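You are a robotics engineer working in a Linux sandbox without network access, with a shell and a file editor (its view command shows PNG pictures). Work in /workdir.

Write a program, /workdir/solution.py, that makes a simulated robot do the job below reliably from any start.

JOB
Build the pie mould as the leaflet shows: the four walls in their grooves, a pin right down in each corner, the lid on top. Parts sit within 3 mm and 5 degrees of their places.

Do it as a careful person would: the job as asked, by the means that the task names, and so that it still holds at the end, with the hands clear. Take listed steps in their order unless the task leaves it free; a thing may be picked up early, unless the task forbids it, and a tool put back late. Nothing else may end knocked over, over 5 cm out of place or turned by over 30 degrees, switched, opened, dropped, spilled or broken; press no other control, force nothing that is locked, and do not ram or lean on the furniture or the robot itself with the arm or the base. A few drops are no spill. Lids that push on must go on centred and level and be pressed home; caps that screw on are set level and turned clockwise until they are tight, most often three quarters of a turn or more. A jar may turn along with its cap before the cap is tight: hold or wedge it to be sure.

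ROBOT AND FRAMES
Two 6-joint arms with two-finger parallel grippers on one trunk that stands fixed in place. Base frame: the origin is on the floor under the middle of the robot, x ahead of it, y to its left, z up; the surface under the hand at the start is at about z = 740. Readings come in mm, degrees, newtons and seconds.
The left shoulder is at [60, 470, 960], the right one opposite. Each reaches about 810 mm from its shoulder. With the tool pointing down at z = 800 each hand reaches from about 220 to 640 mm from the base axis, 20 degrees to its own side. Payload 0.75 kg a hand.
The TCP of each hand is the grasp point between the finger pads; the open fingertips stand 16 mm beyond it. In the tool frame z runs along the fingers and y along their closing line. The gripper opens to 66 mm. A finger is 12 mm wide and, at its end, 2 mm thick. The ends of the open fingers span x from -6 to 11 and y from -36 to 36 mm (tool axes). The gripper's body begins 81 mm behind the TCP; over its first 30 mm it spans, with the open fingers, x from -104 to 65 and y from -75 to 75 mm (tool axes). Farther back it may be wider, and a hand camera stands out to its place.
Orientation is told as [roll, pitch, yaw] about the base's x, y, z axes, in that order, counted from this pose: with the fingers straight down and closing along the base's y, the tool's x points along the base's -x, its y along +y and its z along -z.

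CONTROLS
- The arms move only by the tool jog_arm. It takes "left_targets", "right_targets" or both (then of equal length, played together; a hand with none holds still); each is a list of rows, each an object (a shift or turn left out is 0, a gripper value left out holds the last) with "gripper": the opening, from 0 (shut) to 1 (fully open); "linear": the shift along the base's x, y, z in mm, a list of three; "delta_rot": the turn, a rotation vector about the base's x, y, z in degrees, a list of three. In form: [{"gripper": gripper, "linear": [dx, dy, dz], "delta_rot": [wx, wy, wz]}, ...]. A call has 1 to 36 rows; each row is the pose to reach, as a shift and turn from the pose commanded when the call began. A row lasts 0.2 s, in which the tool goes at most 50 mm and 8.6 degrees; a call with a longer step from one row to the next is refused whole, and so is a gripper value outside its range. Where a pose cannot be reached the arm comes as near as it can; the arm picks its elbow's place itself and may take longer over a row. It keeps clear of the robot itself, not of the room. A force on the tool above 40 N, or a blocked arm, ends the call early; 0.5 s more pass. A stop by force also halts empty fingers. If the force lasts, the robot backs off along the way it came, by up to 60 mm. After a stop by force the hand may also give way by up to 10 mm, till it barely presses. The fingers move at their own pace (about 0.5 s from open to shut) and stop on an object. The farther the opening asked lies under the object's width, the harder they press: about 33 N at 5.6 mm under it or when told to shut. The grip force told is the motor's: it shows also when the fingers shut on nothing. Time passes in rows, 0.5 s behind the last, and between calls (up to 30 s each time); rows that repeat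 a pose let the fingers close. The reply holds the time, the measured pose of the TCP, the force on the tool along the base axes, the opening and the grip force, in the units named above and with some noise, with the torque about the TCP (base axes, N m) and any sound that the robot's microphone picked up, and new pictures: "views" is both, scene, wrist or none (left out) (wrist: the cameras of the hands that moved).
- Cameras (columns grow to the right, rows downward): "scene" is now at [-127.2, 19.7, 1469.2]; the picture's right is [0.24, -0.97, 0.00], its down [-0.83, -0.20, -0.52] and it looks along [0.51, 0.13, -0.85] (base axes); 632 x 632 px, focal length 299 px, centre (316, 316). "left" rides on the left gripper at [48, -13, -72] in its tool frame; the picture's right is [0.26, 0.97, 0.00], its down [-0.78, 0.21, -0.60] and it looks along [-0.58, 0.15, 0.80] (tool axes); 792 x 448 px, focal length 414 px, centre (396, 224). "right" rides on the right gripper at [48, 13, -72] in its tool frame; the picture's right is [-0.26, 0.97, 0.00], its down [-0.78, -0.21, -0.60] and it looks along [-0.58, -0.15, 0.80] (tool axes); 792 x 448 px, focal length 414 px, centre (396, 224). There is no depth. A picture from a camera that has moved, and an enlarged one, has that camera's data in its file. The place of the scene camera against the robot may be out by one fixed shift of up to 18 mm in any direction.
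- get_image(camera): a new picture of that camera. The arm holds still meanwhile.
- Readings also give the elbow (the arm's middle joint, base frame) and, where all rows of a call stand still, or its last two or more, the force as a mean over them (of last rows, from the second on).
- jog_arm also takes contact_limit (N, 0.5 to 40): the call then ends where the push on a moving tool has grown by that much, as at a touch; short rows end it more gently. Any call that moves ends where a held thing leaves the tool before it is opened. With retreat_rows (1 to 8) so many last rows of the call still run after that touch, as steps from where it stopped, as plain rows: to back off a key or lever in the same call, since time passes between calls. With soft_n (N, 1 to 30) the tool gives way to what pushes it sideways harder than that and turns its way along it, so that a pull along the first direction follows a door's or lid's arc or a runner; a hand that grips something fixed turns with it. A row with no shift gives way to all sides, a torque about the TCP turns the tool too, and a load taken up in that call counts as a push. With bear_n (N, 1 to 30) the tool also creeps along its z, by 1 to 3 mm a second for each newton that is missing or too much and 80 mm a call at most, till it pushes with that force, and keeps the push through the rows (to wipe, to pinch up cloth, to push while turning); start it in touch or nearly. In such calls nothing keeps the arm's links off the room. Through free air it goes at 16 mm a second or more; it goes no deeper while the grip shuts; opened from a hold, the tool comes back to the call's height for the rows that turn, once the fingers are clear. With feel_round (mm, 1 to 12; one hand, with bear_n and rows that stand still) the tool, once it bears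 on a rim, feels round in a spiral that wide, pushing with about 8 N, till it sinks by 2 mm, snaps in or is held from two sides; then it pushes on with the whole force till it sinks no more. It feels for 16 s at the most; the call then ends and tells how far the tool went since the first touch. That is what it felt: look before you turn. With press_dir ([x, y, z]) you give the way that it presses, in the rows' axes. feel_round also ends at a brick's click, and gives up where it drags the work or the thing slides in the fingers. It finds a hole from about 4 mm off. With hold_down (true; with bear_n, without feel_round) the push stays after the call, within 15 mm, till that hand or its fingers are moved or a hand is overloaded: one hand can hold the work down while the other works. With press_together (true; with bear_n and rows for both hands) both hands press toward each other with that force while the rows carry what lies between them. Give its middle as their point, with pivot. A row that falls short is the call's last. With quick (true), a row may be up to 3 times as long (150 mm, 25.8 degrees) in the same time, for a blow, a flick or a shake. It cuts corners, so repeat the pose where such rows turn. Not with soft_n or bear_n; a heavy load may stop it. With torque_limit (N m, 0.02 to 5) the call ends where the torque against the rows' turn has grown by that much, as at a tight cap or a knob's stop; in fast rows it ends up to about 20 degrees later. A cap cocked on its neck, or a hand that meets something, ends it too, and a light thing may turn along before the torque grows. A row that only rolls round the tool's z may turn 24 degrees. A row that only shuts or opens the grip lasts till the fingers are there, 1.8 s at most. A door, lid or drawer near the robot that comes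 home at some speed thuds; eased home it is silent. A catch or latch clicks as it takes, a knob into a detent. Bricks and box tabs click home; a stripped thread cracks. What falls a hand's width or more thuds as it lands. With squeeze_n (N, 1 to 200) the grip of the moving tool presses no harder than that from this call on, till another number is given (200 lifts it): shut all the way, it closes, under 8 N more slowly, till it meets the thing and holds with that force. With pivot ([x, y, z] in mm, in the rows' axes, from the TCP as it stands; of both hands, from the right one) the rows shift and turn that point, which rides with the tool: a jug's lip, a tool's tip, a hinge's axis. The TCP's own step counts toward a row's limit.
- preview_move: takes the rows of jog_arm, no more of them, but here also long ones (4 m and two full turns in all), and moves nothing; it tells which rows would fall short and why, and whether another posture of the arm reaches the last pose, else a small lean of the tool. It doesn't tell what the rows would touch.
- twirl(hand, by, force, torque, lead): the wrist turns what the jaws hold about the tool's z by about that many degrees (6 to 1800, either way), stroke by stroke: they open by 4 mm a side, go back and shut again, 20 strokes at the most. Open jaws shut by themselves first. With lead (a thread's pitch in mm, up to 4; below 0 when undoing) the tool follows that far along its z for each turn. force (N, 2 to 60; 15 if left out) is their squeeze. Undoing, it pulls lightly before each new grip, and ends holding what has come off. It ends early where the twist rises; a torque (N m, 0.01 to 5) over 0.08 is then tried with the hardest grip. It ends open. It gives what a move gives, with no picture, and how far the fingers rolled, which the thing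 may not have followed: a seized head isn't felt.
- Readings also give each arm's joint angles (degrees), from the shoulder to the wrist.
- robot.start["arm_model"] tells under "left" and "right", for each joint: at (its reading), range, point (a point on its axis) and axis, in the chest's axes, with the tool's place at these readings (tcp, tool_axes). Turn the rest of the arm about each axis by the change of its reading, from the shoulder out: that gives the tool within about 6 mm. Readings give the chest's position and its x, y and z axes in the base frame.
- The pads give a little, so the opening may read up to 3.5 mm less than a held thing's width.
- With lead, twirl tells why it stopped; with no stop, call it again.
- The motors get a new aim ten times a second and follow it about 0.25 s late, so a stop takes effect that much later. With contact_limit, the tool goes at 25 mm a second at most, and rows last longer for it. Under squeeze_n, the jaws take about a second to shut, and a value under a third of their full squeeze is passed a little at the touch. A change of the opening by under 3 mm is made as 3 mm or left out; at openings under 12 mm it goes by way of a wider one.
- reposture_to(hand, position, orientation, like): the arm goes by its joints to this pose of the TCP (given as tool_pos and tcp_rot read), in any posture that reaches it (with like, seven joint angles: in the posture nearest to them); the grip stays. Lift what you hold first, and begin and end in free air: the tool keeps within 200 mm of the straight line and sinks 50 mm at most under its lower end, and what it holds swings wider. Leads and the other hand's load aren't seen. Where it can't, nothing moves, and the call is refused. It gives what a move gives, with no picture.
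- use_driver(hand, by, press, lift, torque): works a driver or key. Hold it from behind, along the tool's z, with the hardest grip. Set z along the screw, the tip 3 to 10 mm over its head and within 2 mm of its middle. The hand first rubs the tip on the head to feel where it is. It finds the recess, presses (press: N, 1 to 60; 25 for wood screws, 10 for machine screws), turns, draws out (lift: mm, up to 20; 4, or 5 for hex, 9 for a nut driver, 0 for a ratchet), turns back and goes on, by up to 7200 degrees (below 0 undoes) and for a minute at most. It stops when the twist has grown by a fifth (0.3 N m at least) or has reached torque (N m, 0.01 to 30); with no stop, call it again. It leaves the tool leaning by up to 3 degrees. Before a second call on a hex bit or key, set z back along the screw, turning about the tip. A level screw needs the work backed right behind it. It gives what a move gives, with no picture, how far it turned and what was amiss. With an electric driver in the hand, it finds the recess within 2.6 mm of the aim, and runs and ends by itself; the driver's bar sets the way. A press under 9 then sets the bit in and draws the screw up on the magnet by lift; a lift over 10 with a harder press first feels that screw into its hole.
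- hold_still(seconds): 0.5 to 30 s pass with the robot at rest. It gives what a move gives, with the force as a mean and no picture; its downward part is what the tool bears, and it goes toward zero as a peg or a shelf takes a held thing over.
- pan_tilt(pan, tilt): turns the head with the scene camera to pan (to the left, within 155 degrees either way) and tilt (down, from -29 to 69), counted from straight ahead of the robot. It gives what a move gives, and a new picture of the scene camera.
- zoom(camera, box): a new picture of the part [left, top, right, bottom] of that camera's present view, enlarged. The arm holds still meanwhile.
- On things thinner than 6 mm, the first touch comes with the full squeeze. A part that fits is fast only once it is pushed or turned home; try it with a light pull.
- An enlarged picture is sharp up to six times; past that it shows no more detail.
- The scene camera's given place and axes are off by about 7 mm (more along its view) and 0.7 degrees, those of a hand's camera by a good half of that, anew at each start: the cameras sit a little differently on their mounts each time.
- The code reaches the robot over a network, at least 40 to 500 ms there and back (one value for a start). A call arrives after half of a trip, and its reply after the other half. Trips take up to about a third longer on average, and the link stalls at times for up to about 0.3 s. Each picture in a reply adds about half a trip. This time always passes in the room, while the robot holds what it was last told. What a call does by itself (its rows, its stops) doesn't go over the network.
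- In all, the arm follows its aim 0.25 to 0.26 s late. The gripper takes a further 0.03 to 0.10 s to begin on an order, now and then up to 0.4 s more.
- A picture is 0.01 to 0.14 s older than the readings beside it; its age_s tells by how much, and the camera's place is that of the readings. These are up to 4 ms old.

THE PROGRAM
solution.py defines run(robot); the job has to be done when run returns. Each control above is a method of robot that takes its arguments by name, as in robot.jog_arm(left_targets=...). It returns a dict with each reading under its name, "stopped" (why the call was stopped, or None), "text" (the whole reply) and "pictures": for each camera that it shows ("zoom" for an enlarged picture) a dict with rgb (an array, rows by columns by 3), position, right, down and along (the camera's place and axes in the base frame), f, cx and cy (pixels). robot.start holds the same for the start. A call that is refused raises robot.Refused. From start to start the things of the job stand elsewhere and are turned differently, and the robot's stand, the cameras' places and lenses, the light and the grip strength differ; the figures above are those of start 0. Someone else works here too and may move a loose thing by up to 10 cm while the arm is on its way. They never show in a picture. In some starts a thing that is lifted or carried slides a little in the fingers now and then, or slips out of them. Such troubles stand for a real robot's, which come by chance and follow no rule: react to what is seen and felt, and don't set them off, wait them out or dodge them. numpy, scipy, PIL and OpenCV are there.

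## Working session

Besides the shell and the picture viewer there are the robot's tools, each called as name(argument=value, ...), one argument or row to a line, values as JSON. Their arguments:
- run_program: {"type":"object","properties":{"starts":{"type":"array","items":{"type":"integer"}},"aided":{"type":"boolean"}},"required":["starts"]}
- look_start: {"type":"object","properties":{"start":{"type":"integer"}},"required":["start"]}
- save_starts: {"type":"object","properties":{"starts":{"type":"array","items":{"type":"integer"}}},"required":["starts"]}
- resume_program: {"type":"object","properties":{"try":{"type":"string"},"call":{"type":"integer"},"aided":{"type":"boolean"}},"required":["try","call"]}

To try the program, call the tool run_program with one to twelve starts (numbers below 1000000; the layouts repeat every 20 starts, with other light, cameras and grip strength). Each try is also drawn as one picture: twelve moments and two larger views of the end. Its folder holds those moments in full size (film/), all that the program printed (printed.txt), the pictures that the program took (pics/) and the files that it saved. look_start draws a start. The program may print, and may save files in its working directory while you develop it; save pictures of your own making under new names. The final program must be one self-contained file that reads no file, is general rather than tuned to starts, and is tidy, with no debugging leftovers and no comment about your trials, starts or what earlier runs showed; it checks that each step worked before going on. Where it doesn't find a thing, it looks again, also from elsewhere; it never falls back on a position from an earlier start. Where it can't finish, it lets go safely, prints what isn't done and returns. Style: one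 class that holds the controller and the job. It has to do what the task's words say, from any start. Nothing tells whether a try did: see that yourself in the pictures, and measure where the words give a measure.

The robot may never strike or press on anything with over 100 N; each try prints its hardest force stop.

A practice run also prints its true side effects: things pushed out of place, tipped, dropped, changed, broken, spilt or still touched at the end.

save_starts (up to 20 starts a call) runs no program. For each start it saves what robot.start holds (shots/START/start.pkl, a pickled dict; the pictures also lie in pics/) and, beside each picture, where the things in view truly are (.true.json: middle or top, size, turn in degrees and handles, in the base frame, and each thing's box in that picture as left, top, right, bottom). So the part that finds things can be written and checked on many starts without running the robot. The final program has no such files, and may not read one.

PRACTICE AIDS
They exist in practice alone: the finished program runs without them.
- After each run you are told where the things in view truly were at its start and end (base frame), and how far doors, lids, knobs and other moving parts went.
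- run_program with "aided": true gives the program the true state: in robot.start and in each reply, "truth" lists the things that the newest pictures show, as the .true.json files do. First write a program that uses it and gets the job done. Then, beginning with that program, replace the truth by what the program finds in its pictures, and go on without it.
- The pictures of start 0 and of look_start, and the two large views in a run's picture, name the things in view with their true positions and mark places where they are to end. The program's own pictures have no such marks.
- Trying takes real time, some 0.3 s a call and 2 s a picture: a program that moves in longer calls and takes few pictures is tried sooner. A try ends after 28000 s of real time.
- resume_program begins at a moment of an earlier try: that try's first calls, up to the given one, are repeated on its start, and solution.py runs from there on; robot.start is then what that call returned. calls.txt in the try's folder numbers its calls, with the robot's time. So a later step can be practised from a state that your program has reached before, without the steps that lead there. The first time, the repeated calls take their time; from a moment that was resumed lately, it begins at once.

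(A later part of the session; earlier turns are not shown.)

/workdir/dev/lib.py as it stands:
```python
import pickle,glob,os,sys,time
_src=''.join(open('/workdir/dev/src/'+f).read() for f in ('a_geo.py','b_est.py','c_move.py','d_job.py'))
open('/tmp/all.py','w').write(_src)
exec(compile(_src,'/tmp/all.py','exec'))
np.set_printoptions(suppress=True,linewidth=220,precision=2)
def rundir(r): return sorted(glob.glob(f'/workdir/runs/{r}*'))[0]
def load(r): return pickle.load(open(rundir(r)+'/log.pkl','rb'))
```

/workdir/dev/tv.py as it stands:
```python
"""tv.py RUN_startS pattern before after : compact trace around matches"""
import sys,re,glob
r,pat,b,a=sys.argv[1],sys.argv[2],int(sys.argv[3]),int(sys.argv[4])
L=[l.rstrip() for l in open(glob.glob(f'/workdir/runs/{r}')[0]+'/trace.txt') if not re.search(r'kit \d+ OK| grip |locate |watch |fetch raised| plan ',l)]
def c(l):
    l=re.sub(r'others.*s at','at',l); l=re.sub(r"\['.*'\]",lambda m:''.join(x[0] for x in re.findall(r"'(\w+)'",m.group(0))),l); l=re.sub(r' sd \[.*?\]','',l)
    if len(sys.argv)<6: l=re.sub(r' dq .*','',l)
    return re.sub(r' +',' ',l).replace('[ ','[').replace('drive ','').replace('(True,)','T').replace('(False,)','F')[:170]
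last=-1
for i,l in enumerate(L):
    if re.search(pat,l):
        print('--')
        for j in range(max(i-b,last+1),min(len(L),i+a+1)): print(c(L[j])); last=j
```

run_program(
  starts=[40,41,42,43,44,46,48,49,50,51,52,57],
  aided=true,
)

```text
start 40: the program ran to its end; ended at 1258 s after 253 calls; force stops 0; side effects: none; picture: runs/016_start40/film.png
truly, at the start (base frame, mm): long mould wall middle [245.0, 365.0, 788.0], turned -90.0 degrees; short mould wall middle [365.0, 425.0, 788.0], turned -90.0 degrees; long mould wall middle [305.0, 365.0, 788.0], turned -90.0 degrees; short mould wall middle [365.0, 303.0, 788.0], turned -90.0 degrees; corner pin middle [244.0, -130.0, 792.0], turned -90.0 degrees; corner pin middle [244.0, -175.0, 792.0], turned -90.0 degrees; wooden mould lid middle [340.0, -105.0, 773.0], turned -90.0 degrees; mould board middle [380.0, 130.0, 761.0], turned -90.0 degrees; mould base middle [410.0, 130.0, 759.0], turned -90.0 degrees; leaflet middle [692.0, 49.0, 873.0], turned -90.0 degrees
truly, at the end (base frame, mm): long mould wall middle [370.0, 129.0, 792.0], turned -90.0 degrees; short mould wall middle [400.0, 247.0, 775.0], turned -3.0 degrees; long mould wall middle [450.0, 130.0, 792.0], turned 90.0 degrees; short mould wall middle [365.0, 303.0, 788.0], turned -90.0 degrees; corner pin middle [244.0, -40.0, 792.0], turned -90.0 degrees; corner pin middle [244.0, -85.0, 792.0], turned -90.0 degrees; corner pin middle [244.0, -131.0, 792.0], turned -90.0 degrees; corner pin middle [244.0, -175.0, 792.0], turned -90.0 degrees; wooden mould lid middle [340.0, -105.0, 773.0], turned -90.0 degrees; mould base middle [410.0, 130.0, 759.0], turned -90.0 degrees; mould board middle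 [380.0, 130.0, 761.0], turned -90.0 degrees; leaflet middle [692.0, 49.0, 873.0], turned -90.0 degrees
Setback: INJECTED drop of the left short wall at [ -1.8 108.5 137.5].
Setback: no hand can bring the left short wall to its place.
Setback: the left short wall is not to be found.
Setback: the left short wall is not where it was.
Setback: the left short wall is not to be found.
Setback: the left short wall is not to be found.
Setback: the left short wall is not to be found.
Setback: the left short wall is not to be found.
Setback: the left short wall is not to be found.
Setback: the left short wall is not to be found.
Setback: the left short wall is not to be found.
Stopped: the left short wall will not go into its place.
Not in place: left short wall, right short wall, far left pin, near right pin, near left pin, far right pin, lid.
cpu 2186.333212666

start 41: the program ran to its end; ended at 132 s after 55 calls; force stops 0; side effects: none; picture: runs/016_start41/film.png
truly, at the start (base frame, mm): long mould wall middle [295.0, 215.0, 788.0], turned -90.0 degrees; short mould wall middle [415.0, 275.0, 788.0], turned -90.0 degrees; long mould wall middle [355.0, 215.0, 788.0], turned -90.0 degrees; short mould wall middle [415.0, 153.0, 788.0], turned -90.0 degrees; corner pin middle [294.0, -190.0, 792.0], turned -90.0 degrees; corner pin middle [294.0, -235.0, 792.0], turned -90.0 degrees; corner pin middle [294.0, -281.0, 792.0], turned -90.0 degrees; corner pin middle [294.0, -325.0, 792.0], turned -90.0 degrees; wooden mould lid middle [390.0, -255.0, 773.0], turned -90.0 degrees; mould board middle [430.0, -20.0, 761.0], turned -90.0 degrees; mould base middle [460.0, -20.0, 759.0], turned -90.0 degrees; leaflet middle [779.0, -22.0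, 873.0], turned -80.0 degrees
truly, at the end (base frame, mm): long mould wall middle [295.0, 215.0, 788.0], turned -90.0 degrees; short mould wall middle [415.0, 275.0, 788.0], turned -90.0 degrees; long mould wall middle [355.0, 215.0, 788.0], turned -90.0 degrees; short mould wall middle [415.0, 153.0, 788.0], turned -90.0 degrees; corner pin middle [294.0, -190.0, 792.0], turned -90.0 degrees; corner pin middle [294.0, -235.0, 792.0], turned -90.0 degrees; corner pin middle [294.0, -281.0, 792.0], turned -90.0 degrees; corner pin middle [294.0, -325.0, 792.0], turned -90.0 degrees; wooden mould lid middle [390.0, -255.0, 773.0], turned -90.0 degrees; mould base middle [460.0, -20.0, 759.0], turned -90.0 degrees; mould board middle [430.0, -20.0, 761.0], turned -90.0 degrees; leaflet middle [779.0, -22.0, 873.0], turned -80.0 degrees
Setback: row 12 steps farther than a row can; nothing moved.
Setback: row 10 steps farther than a row can; nothing moved.
Setback: row 10 steps farther than a row can; nothing moved.
Setback: row 10 steps farther than a row can; nothing moved.
Setback: row 10 steps farther than a row can; nothing moved.
Setback: row 10 steps farther than a row can; nothing moved.
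Setback: row 10 steps farther than a row can; nothing moved.
Setback: row 10 steps farther than a row can; nothing moved.
Setback: row 10 steps farther than a row can; nothing moved.
Setback: row 10 steps farther than a row can; nothing moved.
Setback: row 10 steps farther than a row can; nothing moved.
Setback: row 10 steps farther than a row can; nothing moved.
Setback: row 10 steps farther than a row can; nothing moved.
Setback: row 10 steps farther than a row can; nothing moved.
Setback: row 10 steps farther than a row can; nothing moved.
Setback: row 10 steps farther than a row can; nothing moved.
Setback: row 10 steps farther than a row can; nothing moved.
Setback: row 10 steps farther than a row can; nothing moved.
Setback: row 10 steps farther than a row can; nothing moved.
Setback: row 10 steps farther than a row can; nothing moved.
Setback: row 10 steps farther than a row can; nothing moved.
Setback: row 10 steps farther than a row can; nothing moved.
Setback: row 10 steps farther than a row can; nothing moved.
Setback: row 10 steps farther than a row can; nothing moved.
Stopped: the far long wall will not go into its place.
Stopped: row 12 steps farther than a row can; nothing moved.
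Not in place: far long wall, near long wall, left short wall, right short wall, far left pin, near right pin, near left pin, far right pin, lid.
cpu 17.732124182

start 42: the program ran to its end; ended at 1675 s after 350 calls; force stops 0; side effects: pm end1 on the floor; picture: runs/016_start42/film.png
truly, at the start (base frame, mm): long mould wall middle [395.0, 265.0, 788.0], turned -90.0 degrees; short mould wall middle [515.0, 325.0, 788.0], turned -90.0 degrees; long mould wall middle [455.0, 265.0, 788.0], turned -90.0 degrees; short mould wall middle [515.0, 203.0, 788.0], turned -90.0 degrees; corner pin middle [394.0, -140.0, 792.0], turned -90.0 degrees; corner pin middle [394.0, -185.0, 792.0], turned -90.0 degrees; corner pin middle [394.0, -230.0, 792.0], turned -90.0 degrees; corner pin middle [394.0, -275.0, 792.0], turned -90.0 degrees; wooden mould lid middle [490.0, -205.0, 773.0], turned -90.0 degrees; mould board middle [530.0, 30.0, 761.0], turned -90.0 degrees; mould base middle [560.0, 30.0, 759.0], turned -90.0 degrees
truly, at the end (base frame, mm): long mould wall middle [520.0, 29.0, 792.0], turned -90.0 degrees; short mould wall middle [560.0, 120.0, 792.0], turned 0.0 degrees; long mould wall middle [600.0, 30.0, 792.0], turned -90.0 degrees; corner pin middle [394.0, -140.0, 792.0], turned -90.0 degrees; corner pin middle [394.0, -185.0, 792.0], turned -90.0 degrees; corner pin middle [394.0, -231.0, 792.0], turned -90.0 degrees; corner pin middle [394.0, -275.0, 792.0], turned -90.0 degrees; wooden mould lid middle [490.0, -205.0, 773.0], turned -90.0 degrees; mould base middle [560.0, 30.0, 759.0], turned -90.0 degrees; mould board middle [530.0, 30.0, 761.0], turned -90.0 degrees; leaflet middle [847.0, -22.0, 873.0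], turned -91.0 degrees
Setback: INJECTED drop of the right short wall at [-211.6  -62.9  130.6].
Setback: the right short wall is not to be found.
Setback: the right short wall is not to be found.
Setback: the right short wall is not to be found.
Setback: the right short wall is not to be found.
Setback: the right short wall is not to be found.
Setback: the right short wall is not to be found.
Setback: the right short wall is not to be found.
Setback: the right short wall is not to be found.
Setback: the right short wall is not to be found.
Setback: the right short wall is not to be found.
Setback: the right short wall is not where it was.
Stopped: the right short wall will not go into its place.
Not in place: right short wall, far left pin, near right pin, near left pin, far right pin, lid.
cpu 2400.647177896

start 43: the program ran to its end; ended at 1186 s after 460 calls; force stops 0; side effects: none; picture: runs/016_start43/film.png
truly, at the start (base frame, mm): long mould wall middle [395.0, 365.0, 788.0], turned -90.0 degrees; short mould wall middle [515.0, 425.0, 788.0], turned -90.0 degrees; long mould wall middle [455.0, 365.0, 788.0], turned -90.0 degrees; short mould wall middle [515.0, 303.0, 788.0], turned -90.0 degrees; corner pin middle [394.0, -40.0, 792.0], turned -90.0 degrees; corner pin middle [394.0, -85.0, 792.0], turned -90.0 degrees; corner pin middle [394.0, -131.0, 792.0], turned -90.0 degrees; corner pin middle [394.0, -175.0, 792.0], turned -90.0 degrees; wooden mould lid middle [490.0, -105.0, 773.0], turned -90.0 degrees; mould board middle [530.0, 130.0, 761.0], turned -90.0 degrees; mould base middle [560.0, 130.0, 759.0], turned -90.0 degrees
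truly, at the end (base frame, mm): long mould wall middle [520.0, 129.0, 792.0], turned 90.0 degrees; short mould wall middle [560.0, 219.0, 792.0], turned -180.0 degrees; long mould wall middle [600.0, 129.0, 792.0], turned 90.0 degrees; short mould wall middle [561.0, 39.0, 792.0], turned 0.0 degrees; corner pin middle [600.0, 219.0, 804.0], turned -59.0 degrees; corner pin middle [520.0, 218.0, 804.0], turned -59.0 degrees; corner pin middle [601.0, 39.0, 804.0], turned -60.0 degrees; corner pin middle [521.0, 39.0, 804.0], turned -179.0 degrees; wooden mould lid middle [560.0, 129.0, 842.0], turned -90.0 degrees; mould board middle [530.0, 130.0, 761.0], turned -90.0 degrees; mould base middle [560.0, 130.0, 759.0], turned -90.0 degrees; leaflet middle [854.0, 152.0, 873.0], turned -99.0 degrees
Setback: INJECTED drop of the left short wall at [ -9.4 225.1 135.8].
Setback: the left short wall only goes from hand to hand.
The mould is built.
cpu 158.864910987

start 44: the program ran to its end; ended at 1078 s after 416 calls; force stops 0; side effects: pm pin2 on the floor; picture: runs/016_start44/film.png
truly, at the start (base frame, mm): long mould wall middle [295.0, 265.0, 788.0], turned -90.0 degrees; short mould wall middle [415.0, 325.0, 788.0], turned -90.0 degrees; long mould wall middle [355.0, 265.0, 788.0], turned -90.0 degrees; short mould wall middle [415.0, 203.0, 788.0], turned -90.0 degrees; corner pin middle [294.0, -140.0, 792.0], turned -90.0 degrees; corner pin middle [294.0, -185.0, 792.0], turned -90.0 degrees; corner pin middle [294.0, -231.0, 792.0], turned -90.0 degrees; corner pin middle [294.0, -275.0, 792.0], turned -90.0 degrees; wooden mould lid middle [390.0, -205.0, 773.0], turned -90.0 degrees; mould board middle [430.0,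 30.0, 761.0], turned -90.0 degrees; mould base middle [460.0, 30.0, 759.0], turned -90.0 degrees
truly, at the end (base frame, mm): long mould wall middle [420.0, 30.0, 792.0], turned 90.0 degrees; short mould wall middle [461.0, 120.0, 792.0], turned 0.0 degrees; long mould wall middle [500.0, 29.0, 792.0], turned -90.0 degrees; short mould wall middle [461.0, -61.0, 792.0], turned 0.0 degrees; corner pin middle [501.0, 120.0, 804.0], turned -134.0 degrees; corner pin middle [421.0, 120.0, 804.0], turned -118.0 degrees; corner pin middle [421.0, -61.0, 804.0], turned 119.0 degrees; wooden mould lid middle [390.0, -205.0, 773.0], turned -90.0 degrees; mould base middle [460.0, 30.0, 759.0], turned -90.0 degrees; mould board middle [430.0, 30.0, 761.0], turned -90.0 degrees; leaflet middle [745.0, 73.0, 873.0], turned -95.0 degrees
Setback: INJECTED drop of the left short wall at [  1.3 126.2 137.9].
Setback: INJECTED drop of the far right pin at [-135.4 -235.7  105. ].
Setback: no hand can bring the far right pin to its place.
Setback: no hand can bring the far right pin to its place.
Setback: no hand can bring the far right pin to its place.
Setback: no hand can bring the far right pin to its place.
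Setback: no hand can bring the far right pin to its place.
Setback: no hand can bring the far right pin to its place.
Setback: no hand can bring the far right pin to its place.
Stopped: the far right pin will not go into its place.
Not in place: far right pin, lid.
cpu 302.061927761

start 46: the program ran to its end; ended at 907 s after 352 calls; force stops 0; side effects: none; picture: runs/016_start46/film.png
truly, at the start (base frame, mm): long mould wall middle [345.0, 365.0, 788.0], turned -90.0 degrees; short mould wall middle [465.0, 425.0, 788.0], turned -90.0 degrees; long mould wall middle [405.0, 365.0, 788.0], turned -90.0 degrees; short mould wall middle [465.0, 303.0, 788.0], turned -90.0 degrees; corner pin middle [344.0, -40.0, 792.0], turned -90.0 degrees; corner pin middle [344.0, -85.0, 792.0], turned -90.0 degrees; corner pin middle [344.0, -130.0, 792.0], turned -90.0 degrees; corner pin middle [344.0, -175.0, 792.0], turned -90.0 degrees; wooden mould lid middle [440.0, -105.0, 773.0], turned -90.0 degrees; mould board middle [480.0, 130.0, 761.0], turned -90.0 degrees; mould base middle [510.0, 130.0, 759.0], turned -90.0 degrees; leaflet middle [808.0, 127.0, 873.0], turned -99.0 degrees
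truly, at the end (base frame, mm): long mould wall middle [470.0, 130.0, 792.0], turned 90.0 degrees; short mould wall middle [511.0, 220.0, 792.0], turned -180.0 degrees; long mould wall middle [551.0, 130.0, 792.0], turned -90.0 degrees; short mould wall middle [511.0, 40.0, 792.0], turned 0.0 degrees; corner pin middle [550.0, 220.0, 804.0], turned 15.0 degrees; corner pin middle [344.0, -86.0, 792.0], turned -90.0 degrees; corner pin middle [344.0, -131.0, 792.0], turned -90.0 degrees; corner pin middle [370.0, -114.0, 757.0], turned -153.0 degrees; wooden mould lid middle [440.0, -105.0, 773.0], turned -90.0 degrees; mould base middle [510.0, 130.0, 759.0], turned -90.0 degrees; mould board middle [480.0, 130.0, 761.0], turned -90.0 degrees; leaflet middle [808.0, 127.0, 873.0], turned -99.0 degrees
Setback: INJECTED drop of the far long wall at [-108.7  215.8  166. ].
Setback: INJECTED drop of the near right pin at [-139.6 -278.2   99.1].
Setback: no hand can bring the near right pin to its place.
Setback: no hand can bring the near right pin to its place.
Setback: the near right pin is not where it was.
Setback: no hand can bring the near right pin to its place.
Setback: no hand can bring the near right pin to its place.
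Setback: no hand can bring the near right pin to its place.
Setback: no hand can bring the near right pin to its place.
Stopped: the near right pin will not go into its place.
Not in place: near right pin, near left pin, far right pin, lid.
cpu 240.669123478

start 48: the program ran to its end; ended at 1251 s after 475 calls; force stops 0; side effects: none; picture: runs/016_start48/film.png
truly, at the start (base frame, mm): long mould wall middle [245.0, 315.0, 788.0], turned -90.0 degrees; short mould wall middle [365.0, 375.0, 788.0], turned -90.0 degrees; long mould wall middle [305.0, 315.0, 788.0], turned -90.0 degrees; short mould wall middle [365.0, 253.0, 788.0], turned -90.0 degrees; corner pin middle [244.0, -90.0, 792.0], turned -90.0 degrees; corner pin middle [244.0, -135.0, 792.0], turned -90.0 degrees; corner pin middle [244.0, -181.0, 792.0], turned -90.0 degrees; corner pin middle [244.0, -225.0, 792.0], turned -90.0 degrees; wooden mould lid middle [340.0, -155.0, 773.0], turned -90.0 degrees; mould board middle [380.0, 80.0, 761.0], turned -90.0 degrees; mould base middle [410.0, 80.0, 759.0], turned -90.0 degrees; leaflet middle [696.0, 108.0, 873.0], turned -83.0 degrees
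truly, at the end (base frame, mm): long mould wall middle [370.0, 79.0, 792.0], turned 90.0 degrees; short mould wall middle [411.0, 169.0, 792.0], turned -180.0 degrees; long mould wall middle [450.0, 80.0, 792.0], turned -90.0 degrees; short mould wall middle [410.0, -10.0, 792.0], turned 0.0 degrees; corner pin middle [450.0, 169.0, 804.0], turned -60.0 degrees; corner pin middle [371.0, 169.0, 804.0], turned -75.0 degrees; corner pin middle [451.0, -10.0, 804.0], turned 30.0 degrees; corner pin middle [371.0, -10.0, 804.0], turned 35.0 degrees; wooden mould lid middle [411.0, 79.0, 842.0], turned 90.0 degrees; mould base middle [410.0, 80.0, 759.0], turned -90.0 degrees; mould board middle [380.0, 80.0, 761.0], turned -90.0 degrees; leaflet middle [696.0, 108.0, 873.0], turned -83.0 degrees
Setback: INJECTED drop of the near long wall at [-153.4  220.3  102.9].
Setback: INJECTED drop of the near right pin at [-113.9 -233.6  164.7].
Setback: INJECTED drop of the lid at [ -60.3 -264.8  150.1].
The mould is built.
cpu 297.213887214

start 49: the program ran to its end; ended at 1276 s after 510 calls; force stops 0; side effects: none; picture: runs/016_start49/film.png
truly, at the start (base frame, mm): long mould wall middle [445.0, 265.0, 788.0], turned -90.0 degrees; short mould wall middle [565.0, 325.0, 788.0], turned -90.0 degrees; long mould wall middle [505.0, 265.0, 788.0], turned -90.0 degrees; short mould wall middle [565.0, 203.0, 788.0], turned -90.0 degrees; corner pin middle [444.0, -140.0, 792.0], turned -90.0 degrees; corner pin middle [444.0, -186.0, 792.0], turned -90.0 degrees; corner pin middle [444.0, -231.0, 792.0], turned -90.0 degrees; corner pin middle [444.0, -275.0, 792.0], turned -90.0 degrees; wooden mould lid middle [540.0, -205.0, 773.0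], turned -90.0 degrees; mould board middle [580.0, 30.0, 761.0], turned -90.0 degrees; mould base middle [610.0, 30.0, 759.0], turned -90.0 degrees
truly, at the end (base frame, mm): long mould wall middle [571.0, 29.0, 792.0], turned -90.0 degrees; short mould wall middle [610.0, 120.0, 792.0], turned 0.0 degrees; long mould wall middle [651.0, 30.0, 792.0], turned -90.0 degrees; short mould wall middle [611.0, -61.0, 792.0], turned -180.0 degrees; corner pin middle [650.0, 120.0, 804.0], turned -104.0 degrees; corner pin middle [571.0, 119.0, 804.0], turned -45.0 degrees; corner pin middle [651.0, -60.0, 804.0], turned 180.0 degrees; corner pin middle [571.0, -61.0, 804.0], turned -56.0 degrees; wooden mould lid middle [611.0, 29.0, 842.0], turned -90.0 degrees; mould board middle [580.0, 30.0, 761.0], turned -90.0 degrees; mould base middle [611.0, 30.0, 759.0], turned -90.0 degrees; leaflet middle [912.0, -26.0, 873.0], turned -78.0 degrees
Setback: INJECTED drop of the far long wall at [-100.5  232.9  170. ].
Setback: INJECTED drop of the near right pin at [-101.2 -253.   108.9].
Setback: the left arm does not reach.
The mould is built.
cpu 174.112603743

start 50: the program ran to its end; ended at 383 s after 149 calls; force stops 1, the hardest at 40 N; side effects: none; picture: runs/016_start50/film.png
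truly, at the start (base frame, mm): long mould wall middle [345.0, 165.0, 788.0], turned -90.0 degrees; short mould wall middle [465.0, 225.0, 788.0], turned -90.0 degrees; long mould wall middle [405.0, 165.0, 788.0], turned -90.0 degrees; short mould wall middle [465.0, 103.0, 788.0], turned -90.0 degrees; corner pin middle [344.0, -240.0, 792.0], turned -90.0 degrees; corner pin middle [344.0, -285.0, 792.0], turned -90.0 degrees; corner pin middle [344.0, -331.0, 792.0], turned -90.0 degrees; corner pin middle [344.0, -375.0, 792.0], turned -90.0 degrees; wooden mould lid middle [440.0, -305.0, 773.0], turned -90.0 degrees; mould board middle [480.0, -70.0, 761.0], turned -90.0 degrees; mould base middle [510.0, -70.0, 759.0], turned -90.0 degrees; leaflet middle [791.0, -152.0, 873.0], turned -84.0 degrees
truly, at the end (base frame, mm): long mould wall middle [373.0, -67.0, 788.0], turned 85.0 degrees; short mould wall middle [465.0, 225.0, 788.0], turned -90.0 degrees; long mould wall middle [550.0, -70.0, 792.0], turned -90.0 degrees; short mould wall middle [465.0, 103.0, 788.0], turned -90.0 degrees; corner pin middle [344.0, -375.0, 792.0], turned -90.0 degrees; wooden mould lid middle [440.0, -305.0, 773.0], turned -90.0 degrees; mould board middle [480.0, -70.0, 761.0], turned -90.0 degrees; mould base middle [510.0, -70.0, 759.0], turned -90.0 degrees; leaflet middle [791.0, -152.0, 873.0], turned -84.0 degrees
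Setback: INJECTED drop of the near long wall at [-29.8  11.4 139.8].
[116] STOPPED stopped in row 12 (left hand): the force on the tool passed its limit at 40 N (the readings are from after the stop) (hand on the other arm); the commanded pose is now the measured one
Setback: the left arm was stopped: stopped in row 12 (left hand): the force on the tool passed its limit at 40 N (the readings are from after the stop) (hand on the other arm); the commanded pose is now the measured one.
Setback: row 9 steps farther than a row can; nothing moved.
Setback: row 9 steps farther than a row can; nothing moved.
Setback: row 9 steps farther than a row can; nothing moved.
Setback: row 9 steps farther than a row can; nothing moved.
Setback: row 9 steps farther than a row can; nothing moved.
Setback: row 9 steps farther than a row can; nothing moved.
Setback: row 9 steps farther than a row can; nothing moved.
Setback: row 9 steps farther than a row can; nothing moved.
Setback: row 9 steps farther than a row can; nothing moved.
Setback: row 9 steps farther than a row can; nothing moved.
Setback: row 9 steps farther than a row can; nothing moved.
Setback: row 9 steps farther than a row can; nothing moved.
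Setback: row 9 steps farther than a row can; nothing moved.
Setback: row 9 steps farther than a row can; nothing moved.
Setback: row 9 steps farther than a row can; nothing moved.
Setback: row 9 steps farther than a row can; nothing moved.
Setback: row 9 steps farther than a row can; nothing moved.
Setback: row 9 steps farther than a row can; nothing moved.
Setback: row 9 steps farther than a row can; nothing moved.
Stopped: the near long wall will not go into its place.
Stopped: row 9 steps farther than a row can; nothing moved.
Not in place: near long wall, left short wall, right short wall, far left pin, near right pin, near left pin, far right pin, lid.
cpu 74.609930553

start 51: the program ran to its end; ended at 1167 s after 448 calls; force stops 0; side effects: none; picture: runs/016_start51/film.png
truly, at the start (base frame, mm): long mould wall middle [345.0, 265.0, 788.0], turned -90.0 degrees; short mould wall middle [465.0, 325.0, 788.0], turned -90.0 degrees; long mould wall middle [405.0, 265.0, 788.0], turned -90.0 degrees; short mould wall middle [465.0, 203.0, 788.0], turned -90.0 degrees; corner pin middle [344.0, -140.0, 792.0], turned -90.0 degrees; corner pin middle [344.0, -185.0, 792.0], turned -90.0 degrees; corner pin middle [344.0, -230.0, 792.0], turned -90.0 degrees; corner pin middle [344.0, -275.0, 792.0], turned -90.0 degrees; wooden mould lid middle [440.0, -205.0, 773.0], turned -90.0 degrees; mould board middle [480.0, 30.0, 761.0], turned -90.0 degrees; mould base middle [510.0, 30.0, 759.0], turned -90.0 degrees
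truly, at the end (base frame, mm): long mould wall middle [470.0, 31.0, 792.0], turned 90.0 degrees; short mould wall middle [510.0, 121.0, 792.0], turned 0.0 degrees; long mould wall middle [550.0, 31.0, 792.0], turned -90.0 degrees; short mould wall middle [510.0, -59.0, 792.0], turned 180.0 degrees; corner pin middle [550.0, 121.0, 804.0], turned -108.0 degrees; corner pin middle [478.0, 110.0, 805.0], turned -77.0 degrees; corner pin middle [344.0, -230.0, 792.0], turned -90.0 degrees; corner pin middle [470.0, -58.0, 804.0], turned 60.0 degrees; wooden mould lid middle [440.0, -204.0, 773.0], turned -90.0 degrees; mould base middle [510.0, 31.0, 759.0], turned -90.0 degrees; mould board middle [480.0, 31.0, 761.0], turned -90.0 degrees; leaflet middle [812.0, 23.0, 873.0], turned -96.0 degrees
Setback: INJECTED drop of the near long wall at [-54.3  91.4 145.6].
Setback: INJECTED drop of the near left pin at [-36.9  88.  168.6].
Setback: no hand can bring the near left pin to its place.
Setback: no hand can bring the near left pin to its place.
Setback: no hand can bring the near left pin to its place.
Setback: no hand can bring the near left pin to its place.
Setback: the near left pin is not where it was.
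Setback: the fingers missed the near left pin.
Setback: the fingers missed the near left pin.
Stopped: the near left pin will not go into its place.
Not in place: near left pin, far right pin, lid.
cpu 272.889800807

start 52: the program ran to its end; ended at 1146 s after 505 calls; force stops 0; side effects: none; picture: runs/016_start52/film.png
truly, at the start (base frame, mm): long mould wall middle [395.0, 215.0, 788.0], turned -90.0 degrees; short mould wall middle [515.0, 275.0, 788.0], turned -90.0 degrees; long mould wall middle [455.0, 215.0, 788.0], turned -90.0 degrees; short mould wall middle [515.0, 153.0, 788.0], turned -90.0 degrees; corner pin middle [394.0, -190.0, 792.0], turned -90.0 degrees; corner pin middle [394.0, -235.0, 792.0], turned -90.0 degrees; corner pin middle [394.0, -281.0, 792.0], turned -90.0 degrees; corner pin middle [394.0, -325.0, 792.0], turned -90.0 degrees; wooden mould lid middle [490.0, -255.0, 773.0], turned -90.0 degrees; mould board middle [530.0, -20.0, 761.0], turned -90.0 degrees; mould base middle [560.0, -20.0, 759.0], turned -90.0 degrees
truly, at the end (base frame, mm): long mould wall middle [520.0, -20.0, 792.0], turned -90.0 degrees; short mould wall middle [560.0, 70.0, 792.0], turned 180.0 degrees; long mould wall middle [600.0, -20.0, 792.0], turned -90.0 degrees; short mould wall middle [561.0, -110.0, 792.0], turned 180.0 degrees; corner pin middle [600.0, 70.0, 804.0], turned -87.0 degrees; corner pin middle [520.0, 71.0, 804.0], turned -1.0 degrees; corner pin middle [601.0, -110.0, 804.0], turned -112.0 degrees; corner pin middle [521.0, -109.0, 804.0], turned -107.0 degrees; wooden mould lid middle [560.0, -20.0, 842.0], turned -90.0 degrees; mould base middle [560.0, -20.0, 759.0], turned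 -90.0 degrees; mould board middle [530.0, -20.0, 761.0], turned -90.0 degrees; leaflet middle [853.0, -112.0, 873.0], turned -90.0 degrees
Setback: INJECTED drop of the left short wall at [ -5.8 208.1  95.1].
Setback: INJECTED drop of the lid at [ -2.8 -98.  141. ].
The mould is built.
cpu 460.70598682

start 57: the program ran to its end; ended at 804 s after 340 calls; force stops 0; side effects: none; picture: runs/016_start57/film.png
truly, at the start (base frame, mm): long mould wall middle [445.0, 365.0, 788.0], turned -90.0 degrees; short mould wall middle [565.0, 425.0, 788.0], turned -90.0 degrees; long mould wall middle [505.0, 365.0, 788.0], turned -90.0 degrees; short mould wall middle [565.0, 303.0, 788.0], turned -90.0 degrees; corner pin middle [444.0, -40.0, 792.0], turned -90.0 degrees; corner pin middle [444.0, -85.0, 792.0], turned -90.0 degrees; corner pin middle [444.0, -130.0, 792.0], turned -90.0 degrees; corner pin middle [444.0, -175.0, 792.0], turned -90.0 degrees; wooden mould lid middle [540.0, -105.0, 773.0], turned -90.0 degrees; mould board middle [580.0, 130.0, 761.0], turned -90.0 degrees; mould base middle [610.0, 130.0, 759.0], turned -90.0 degrees
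truly, at the end (base frame, mm): long mould wall middle [511.0, 130.0, 788.0], turned -90.0 degrees; short mould wall middle [610.0, 220.0, 792.0], turned 0.0 degrees; long mould wall middle [650.0, 130.0, 792.0], turned 90.0 degrees; short mould wall middle [610.0, 37.0, 792.0], turned 0.0 degrees; corner pin middle [650.0, 220.0, 804.0], turned -55.0 degrees; wooden mould lid middle [540.0, -105.0, 773.0], turned -90.0 degrees; mould base middle [610.0, 130.0, 759.0], turned -90.0 degrees; mould board middle [580.0, 130.0, 761.0], turned -90.0 degrees; leaflet middle [919.0, 178.0, 873.0], turned -91.0 degrees
Setback: INJECTED drop of the left short wall at [-31.4 288.3 160.5].
Setback: the left hand has no room at its goal.
Setback: the left hand has no room at its goal.
Setback: the left hand has no room at its goal.
Setback: the left hand has no room at its goal.
Setback: the left hand has no room at its goal.
Setback: the left hand has no room at its goal.
Setback: the left hand has no room at its goal.
Setback: the left hand has no room at its goal.
Setback: the left hand has no room at its goal.
Setback: the left hand has no room at its goal.
Stopped: the near long wall will not go into its place.
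Not in place: near long wall, right short wall, near right pin, near left pin, far right pin, lid.
cpu 138.404268916
```

```bash
cd /workdir/dev; python3 tv.py 016_start41 "raised" 12 3 1 | head -60
```

```text
--
[24 92s] fit#12 r right 1 OK q 1.84 n 141 m 175 chi 1 others [] 0.0s
[25 97s] right rows 11 () at [-148.7 -217.7 155.1] miss [0.5 1. 1.6] dq [-0.07 -0.22 -0.14 -0.03 -0.07 -0.11]
[26 97s] fit#14 r right 1 OK q 1.87 n 141 m 179 chi 0 others [] 0.0s
[28 113s] right rows 61 () at [27.8 -35.6 126. ] miss [-1.4 0.2 0.4] dq [0.08 -0.28 0.47 0.01 -0.06 -0.14]
[29 113s] fit#16 r right 1 OK q 1.95 n 141 m 190 chi 0 others [] 0.0s
[29 113s] work_on far long wall
[29 113s] fetch far long wall
[30 123s] right rows 28 () at [-33.6 -212.4 225.1] miss [1.9 1.1 -0. ] dq [0.05 0.25 -0.31 -0.05 -0.21 0.16]
[30 123s] gap 66.0
[30 123s] pick left far long wall
[30 123s] reach left far long wall
[30 123s] gap 66.0
[30 123s] reach raised Refused('row 12 steps farther than a row can; nothing moved')
[30 123s] pick raised Refused('row 12 steps farther than a row can; nothing moved')
[30 123s] work_on raised Refused('row 12 steps farther than a row can; nothing moved')
[30 123s] recover far long wall
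--
[30 123s] recover raised Refused('row 10 steps farther than a row can; nothing moved')
--
[30 123s] recover far long wall
--
[30 123s] recover raised Refused('row 10 steps farther than a row can; nothing moved')
[30 123s] recover far long wall
--
[30 123s] recover raised Refused('row 10 steps farther than a row can; nothing moved')
[30 123s] recover far long wall
--
[30 123s] recover raised Refused('row 10 steps farther than a row can; nothing moved')
[30 123s] recover far long wall
--
[30 123s] recover raised Refused('row 10 steps farther than a row can; nothing moved')
[30 123s] recover far long wall
--
[30 123s] recover raised Refused('row 10 steps farther than a row can; nothing moved')
[30 123s] recover far long wall
--
[30 123s] recover raised Refused('row 10 steps farther than a row can; nothing moved')
[30 123s] recover far long wall
--
[30 123s] recover raised Refused('row 10 steps farther than a row can; nothing moved')
[30 123s] recover far long wall
--
[30 123s] recover raised Refused('row 10 steps farther than a row can; nothing moved')
[30 123s] recover far long wall
--
[30 123s] recover raised Refused('row 10 steps farther than a row can; nothing moved')
[30 123s] recover far long wall
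--
[30 123s] recover raised Refused('row 10 steps farther than a row can; nothing moved')
[30 123s] recover far long wall
--
[30 123s] recover raised Refused('row 10 steps farther than a row can; nothing moved')
[30 123s] recover far long wall
--
[30 123s] recover raised Refused('row 10 steps farther than a row can; nothing moved')
[30 123s] recover far long wall
--
[30 123s] recover raised Refused('row 10 steps farther than a row can; nothing moved')
[30 123s] recover far long wall
```

```bash
cd /workdir/dev; python3 tv.py 016_start50 "stopped" 40 12 1 | head -90
```

```text
--
[81 222s] fit#43 sr near long wall 1 OK q 1.44 n 488 m 410 chi 0 at [-32.5 5.5 18.2] turn [140.2 4.6 -110.1] | err [0.6 0.5 -1.3] tilt 103.8/105 yaw -87.0
[81 222s] review
[81 222s] fit#44 sr base 1 OK q 1.57 n 1002 m 968 chi 0 at [-0.2 0. 0. ] turn [0. 0. -0.1] | err [-0.2 0. 0. ] tilt 0.0/0 yaw -90.0
[81 222s] fit#45 sr far long wall 1 OK q 1.49 n 407 m 361 chi 1 at [40.1 0.4 3.4] turn [0.2 0.3 0.1] | err [0.3 0.3 -0.6] tilt 0.3/0 yaw -90.0
[81 222s] fit#46 sr right short wall 1 OK q 1.52 n 211 m 193 chi 1 at [-45.2 173.4 0.3] turn [0.2 0.4 -89.5] | err [-0.1 0.1 0.3] tilt 0.4/0 yaw -90.0
[81 222s] fit#47 sr lid 1 OK q 1.68 n 139 m 150 chi 0 at [-70.9 -235.1 0.3] turn [-0.2 0.2 -0.1] | err [-0.8 -0. 0.3] tilt 0.3/0 yaw -90.0
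[81 222s] work_on near long wall
[81 222s] fetch near long wall
[82 251s] right rows 32 () at [-27.1 -161.3 180. ] miss [-0.5 -1.6 -0.9] dq [-0.12 0.02 0.11 -0.12 0.18 0.09]
[82 251s] gap 66.0
[82 251s] pick left near long wall
[82 251s] reach left near long wall
[82 251s] gap 66.0
[84 263s] left rows 48 () at [-65.9 95.3 59.9] miss [0.6 -0.8 -1.3] dq [-0. 0.44 -0.62 0. 0.16 -0.01]
[87 263s] fit#51 srl near long wall 1 OK q 1.54 n 759 m 707 chi 13 at [-33.6 5.1 20.1] turn [140.8 3.6 -109.3] | err [-0.4 0.3 0.2] tilt 104.4/105 yaw -87.0
[88 268s] gap 47.0
[89 270s] left rows 6 T at [-63.2 95.9 42.7] miss [-0.6 -0.2 -0.2] dq [0.08 0.1 -0.15 -0.04 0.18 0.12]
[90 273s] left rows 8 F at [-55.6 94.5 18.2] miss [0.6 -1.9 0.5] dq [0.07 0.19 -0.48 -0.03 -0.04 -0.05]
[91 275s] left rows 2 F at [-55.8 95. 16.1] miss [0.3 -1.4 -1.6] dq [-0.01 0.2 -0.15 0.17 -0.4 -0.07]
[92 277s] left rows 2 F at [-55.5 95.7 15.3] miss [0.7 -0.8 -2.4] dq [-0.03 0.21 0.02 0.01 -0.52 -0.03]
[93 279s] left rows 3 F at [-56.4 97.6 14.8] miss [-0.2 1. -2.8] dq [-0.03 0.06 0.45 -0.07 -0.39 -0.03]
[94 281s] left rows 3 F at [-57. 97.4 15.8] miss [-0.8 0.9 -1.8] dq [-0.03 0.03 0.28 0.13 -0.09 -0.04]
[95 282s] left rows 2 F at [-56.2 96.8 17. ] miss [0. 0.2 -0.6] dq [-0.01 0.08 -0.04 -0.01 0.03 0.07]
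[96 284s] gap 35.8
[97 287s] left rows 8 F at [-57.7 97.6 43.9] miss [-1. 0.9 -5.6] dq [0. 0.33 0.42 0.06 -0.43 -0.1 ]
[97 287s] back_off left
[100 287s] fit#55 srl near long wall 1 OK q 1.45 n 808 m 676 chi 16 at [-32.1 7.3 32.9] turn [-137.2 -12.9 109. ] | err [-0.1 0.1 -0.3] tilt 103.2/103 yaw -86.0
[102 304s] left rows 55 () at [-214. -21.5 144.1] miss [1.4 1.8 -4.3] dq [-0.14 0.08 0.44 0.35 -0.17 0.2 ]
[104 304s] fit#58 sl near long wall 1 OK q 1.65 n 540 m 561 chi 5 at [-197.5 68.1 128.8] turn [0.3 -0.4 -4.9] | err [1.3 -0.1 -0.2] tilt 0.5/0 yaw 85.0
[104 304s] pick right near long wall
[104 304s] reach right near long wall
[104 304s] gap 66.0
[105 312s] right rows 19 () at [-199.3 66.1 232.4] miss [-0.9 -1. -1.1] dq [0.04 0.08 0.06 -0. 0.34 0.12]
[108 312s] fit#62 srl near long wall 1 OK q 1.61 n 716 m 718 chi 9 at [-198.3 67.8 129.7] turn [0.1 -0.2 -5.1] | err [0.5 -0.3 0.7] tilt 0.2/0 yaw 85.0
[109 317s] gap 23.1
[110 320s] right rows 7 T at [-199.9 66.3 215.9] miss [-1. -0.9 0.6] dq [0.02 -0.09 0.05 0.07 0.32 0.11]
[111 323s] right rows 8 T at [-198.6 67.9 191.5] miss [0.2 0.7 1. ] dq [0.01 0.09 -0.37 0.02 0.18 -0.21]
[112 324s] gap 2.3
[113 326s] gap 55.8
[114 328s] left rows 10 T at [-228.8 -16.1 147.7] miss [36.7 5.3 -2.6] dq [-3.76 0.01 0.43 -0.97 -1.98 0.27]
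[117 338s] work_on raised RuntimeError('the left arm was stopped: stopped in row 12 (left hand): the force on the tool passed its limit at 40 N (the readings are from aft
[117 338s] recover near long wall
[119 340s] back_off left
[120 343s] left rows 8 F at [-232. 22.6 239. ] miss [-1.1 1.2 -0.7] dq [0.12 -0.14 0.36 0.15 0.11 0.07]
[121 346s] left rows 8 F at [-258. 23.6 237.9] miss [-1. -0.1 -1. ] dq [0.11 0.09 -0.04 0.13 0.03 -0.1 ]
[121 346s] back_off right
[121 346s] work_on near long wall
[121 346s] fetch near long wall
[125 364s] left rows 136 () at [-277.9 -6.8 306.6] miss [-300.5 -171.9 120.8] dq [57.99 -3.61 -1.39 -75.58 9.29 60.19]
[125 364s] work_on raised Refused('row 9 steps farther than a row can; nothing moved')
[125 364s] recover near long wall
[125 364s] recover raised Refused('row 9 steps farther than a row can; nothing moved')
[125 364s] recover near long wall
```

```bash
cd /workdir/runs/016_start50; ls film; cat > /workdir/dev/t_dbg.py <<'EOF'
from lib import *
L=load('016_start50')
for e in L['log']:
    if e['n'] in (113,114,115,116,117,122,123,124,125):
        r=e['reply']; print(e['n'],e['name'],r.get('left_tool_pos'),r.get('left_tcp_rot'),r.get('left_joint angles'),r.get('left_ft_force')); print('   ',[l for l in r['text'].split('\n') if not re.match(r'(left|right|clock|chest|head|truth)',l)][:3]) if (re:=__import__('re')) else 0
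L=load('016_start41')
print(L['end']['q'],L['end']['aim'])
for e in L['log']:
    r=e['reply']
    if e['n']<24 and e['name']!='get_image': print(e['n'],e['name'],r.get('left_tool_pos'),r.get('left_joint angles'),[l[:200] for l in r['text'].split('\n') if not re.match(r'(left|right|clock|chest|head|truth)',l)][:1])
EOF
cd /workdir/dev; python3 t_dbg.py
```

```text
00_0s.png
01_12s.png
02_43s.png
03_63s.png
04_90s.png
05_118s.png
06_154s.png
07_184s.png
08_218s.png
09_282s.png
10_334s.png
11_383s.png
113 jog_arm [284.7, -97.2, 884.8] [84.6, -4.5, -92.3] [87.3, 62.6, 0.0, 55.5, -87.8, 82.7, 32.2] [0.0, -1.3, -0.3]
    []
114 jog_arm [271.5, -90.2, 882.6] [84.5, -4.2, -90.7] [88.7, 62.5, 0.0, 56.1, -86.3, 85.3, 32.6] [5.9, -13.7, -5.8]
    []
115 jog_arm [271.6, -89.8, 882.8] [84.4, -4.2, -90.6] [88.7, 62.4, 0.0, 56.2, -86.2, 85.4, 32.6] [6.2, -10.9, -5.7]
    []
116 jog_arm [292.5, -52.7, 975.1] [85.3, -12.0, -92.5] [86.2, 43.5, 0.0, 75.6, -89.5, 81.5, 40.8] [0.7, 10.1, -0.4]
    ['stops so far: 1, the hardest at 40 N', 'stopped in row 12 (left hand): the force on the tool passed its limit at 40 N (the readings are from after the stop) (hand on the other arm); the commanded pose is now the measured one']
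117 reposture_to [292.4, -52.6, 975.0] [85.3, -12.0, -92.5] [86.2, 43.5, 0.0, 75.7, -89.5, 81.5, 40.8] [-1.2, 0.6, -0.5]
    ['stops so far: 1, the hardest at 40 N']
122 jog_arm [73.9, 50.6, 850.2] [19.6, 45.4, -118.2] [102.1, 45.4, 0.0, 73.8, -31.0, 99.2, -18.6] [-1.6, -4.5, 0.7]
    ['stops so far: 1, the hardest at 40 N']
123 jog_arm [99.5, -174.6, 1026.8] [37.7, -14.6, -112.3] [96.0, 56.2, 0.0, 13.9, -32.2, 85.4, -15.9] [0.0, 5.4, 0.0]
    ['stops so far: 1, the hardest at 40 N']
124 jog_arm [215.2, -106.7, 1064.3] [53.1, -2.7, -96.3] [90.3, 47.2, 0.0, 30.6, -52.5, 91.1, -11.3] [0.5, 19.4, -5.2]
    ['stops so far: 1, the hardest at 40 N']
125 jog_arm [216.8, -90.4, 1056.6] [53.4, -0.6, -93.8] [90.3, 44.2, 0.0, 37.8, -53.3, 91.7, -8.0] [-0.2, -17.5, 2.7]
    ['stops so far: 1, the hardest at 40 N']
{'left': array([ 59.67,  17.04, 100.8 , -37.41,  28.91, -92.7 ]), 'right': array([ 25.72,   9.52,  94.  ,  17.84,  68.09, -69.88])} {'left': array([ 41.43,  25.53,  69.4 ,   8.69,  74.37, -51.89]), 'right': array([ 25.69,   8.51,  93.62,  18.01,  68.31, -70.  ])}
1 pan_tilt [280.7, 68.5, 1061.9] [61.2, 21.8, 0.0, 59.5, 0.1, 100.2, 60.9] []
2 zoom None None ['2.41 times; it has an f, cx and cy of its own']
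3 reposture_to [281.4, 67.1, 1062.3] [61.2, 21.9, 0.0, 59.3, 0.1, 99.9, 60.9] []
4 reposture_to [281.4, 67.1, 1062.2] [61.2, 21.9, 0.0, 59.3, 0.1, 99.9, 60.9] []
5 jog_arm [281.3, 67.2, 1062.1] [61.2, 21.8, 0.0, 59.4, 0.0, 99.9, 60.9] []
6 jog_arm [449.9, 266.2, 996.3] [7.4, 27.2, 0.0, 80.3, 50.0, 97.5, 63.0] []
8 jog_arm [313.7, 271.4, 904.6] [50.3, 9.5, 0.0, 112.7, -20.9, 73.6, -10.2] []
9 jog_arm [274.4, 198.8, 942.6] [78.6, -2.0, 0.0, 134.0, -67.8, 57.9, -58.5] []
11 jog_arm [205.6, 275.4, 852.6] [59.7, -3.1, 0.0, 138.3, -10.5, 49.0, -25.4] []
12 jog_arm [369.9, 288.5, 908.9] [3.4, 9.2, 0.0, 128.8, 67.6, 61.9, 7.7] []
14 jog_arm [384.5, 290.0, 941.4] [27.2, 10.3, 0.0, 100.2, 3.4, 76.0, -35.9] []
15 jog_arm [435.0, 178.1, 875.1] [50.8, 19.0, 0.0, 115.0, -71.0, 34.3, -68.2] []
16 jog_arm [398.9, 20.7, 879.4] [60.5, 27.7, 0.0, 105.6, -104.2, 22.3, -97.6] []
18 jog_arm [427.6, 29.8, 886.8] [50.5, 26.3, 0.0, 103.3, -136.9, 1.4, -100.6] []
19 jog_arm [379.2, 45.8, 937.3] [59.4, 17.2, 0.0, 101.0, -37.5, 29.1, -92.6] []
20 jog_arm [379.1, 44.8, 938.1] [59.5, 17.2, 0.0, 100.9, -37.5, 29.0, -92.6] []
22 jog_arm [378.6, 44.3, 938.8] [59.5, 17.1, 0.0, 100.8, -37.6, 29.0, -92.6] []
23 jog_arm [378.5, 44.0, 939.1] [59.6, 17.1, 0.0, 100.8, -37.6, 29.0, -92.5] []
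```

View /workdir/runs/016_start50/film.png

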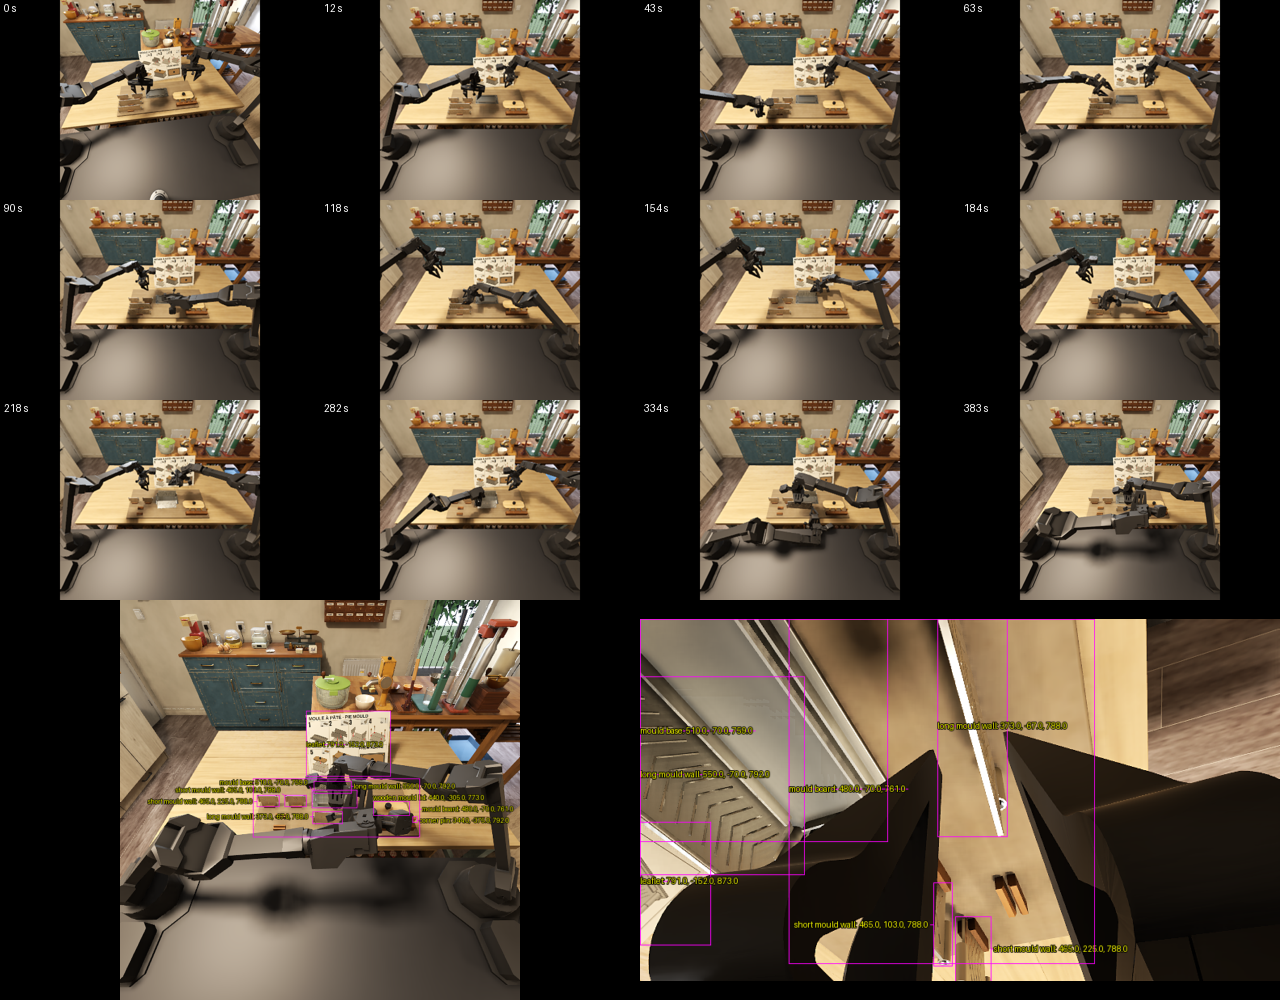

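```bash
cd /workdir/dev; cat > t_dbg.py <<'EOF'
from lib import *
L=load('016_start41')
for e in L['log']:
    r=e['reply']
    if e['n'] in (18,): print(r['text'][:900]); print(len(e['kw']['left_targets']))
for m in L['moves']:
    if m['hand']=='left':
        print(m['n'],len(m['path']),'from',m['q0'],'to',m['path'][-1],'got',m['q'])
        if m['n']in(16,19): print(m['path'][::5])
EOF
python3 t_dbg.py
```

```text
clock: 67.1
left_tool_pos: [427.6, 29.8, 886.8]
left_tcp_rot: [-46.9, 24.2, 61.8]
left_ft_force: [0.2, -3.1, -4.8]
left_wrist_torque: [0.0, -0.11, 0.03]
left_finger_gap: 66.0
left_grasp_force: 0.1
left_joint angles: [50.5, 26.3, 0.0, 103.3, -136.9, 1.4, -100.6]
left_elbow: [178.1, 326.1, 1202.9]
left hand out of reach, approached as far as the arm can: row 5 (row 5: the arm can't take that pose from this posture; short by 3.0 mm and 5.0 degrees)
right_tool_pos: [432.0, -147.5, 969.2]
right_tcp_rot: [-0.1, -10.0, 90.3]
right_ft_force: [0.3, 0.1, 0.2]
right_wrist_torque: [-0.01, -0.01, 0.04]
right_finger_gap: 66.0
right_grasp_force: 0.1
right_joint angles: [37.7, 23.5, 0.0, 75.3, 8.1, 75.3, -54.3]
right_elbow: [197.9, -363.9, 1211.2]
left joints allow a turn about the tool's z of: [110.0, -300.0]
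chest position: [0.2, -0.0, 960.0]
chest axes: [[1.0, 0.0, 0.0], [0.0, 1.0, 0.0], [0.0, 0.0, 1
23
6 16 from [61.22 21.78 59.54 -0.   99.71 60.91] to [ 7.46 26.78 80.15 49.9  97.39 63.29] got [ 7.44 27.13 80.3  49.97 97.5  63.05]
9 43 from [ 7.44 27.13 80.3  49.97 97.5  63.05] to [ 78.62  -1.86 134.1  -67.82  57.95 -58.53] got [ 78.57  -2.01 133.96 -67.69  57.83 -58.58]
12 56 from [ 78.57  -2.01 133.96 -67.69  57.83 -58.58] to [ 20.56  -4.49 147.56 108.19  30.64  42.37] got [  3.41   9.11 128.87  67.53  61.86   7.75]
16 65 from [  3.41   9.11 128.87  67.53  61.86   7.75] to [ 71.38  40.37  80.23 -64.32  56.71 -74.33] got [  60.46   27.68  105.55 -104.09   22.25  -97.65]
[[  3.41   8.17 128.26  67.    62.57   9.22]
 [  3.4   -3.77 120.48  60.26  71.65  27.99]
 [  5.96  -2.7  118.58  55.24  71.54  25.07]
 [ 15.98   3.89 112.71  36.93  69.27   9.85]
 [ 25.4   10.1  107.18  19.72  67.13  -4.46]
 [ 34.23  15.91 102.01   3.58  65.13 -17.88]
 [ 41.56  20.74  97.71  -9.82  63.47 -29.02]
 [ 46.69  24.12  94.7  -19.2   62.31 -36.82]
 [ 51.17  27.07  92.08 -27.38  61.29 -43.62]
 [ 55.25  29.75  89.69 -34.83  60.37 -49.82]
 [ 59.4   32.48  87.26 -42.42  59.43 -56.12]
 [ 63.7   35.31  84.74 -50.27  58.46 -62.65]
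 [ 69.52  39.15  81.32 -60.92  57.14 -71.51]]
19 36 from [  60.46   27.68  105.55 -104.09   22.25  -97.65] to [ 41.17  26.59  69.94   8.43  74.42 -52.22] got [ 59.4   17.17 100.96 -37.33  29.05 -92.64]
[[  60.31   27.67  105.26 -103.18   22.68  -97.28]
 [  58.86   27.59  102.59  -94.75   26.58  -93.88]
 [  56.76   27.47   98.72  -82.52   32.25  -88.94]
 [  53.71   27.3    93.08  -64.71   40.51  -81.75]
 [  50.46   27.12   87.09  -45.78   49.28  -74.1 ]
 [  47.07   26.93   80.83  -26.     58.45  -66.12]
 [  43.06   26.7    73.44   -2.64   69.29  -56.68]
 [  41.17   26.59   69.94    8.43   74.42  -52.22]]
```

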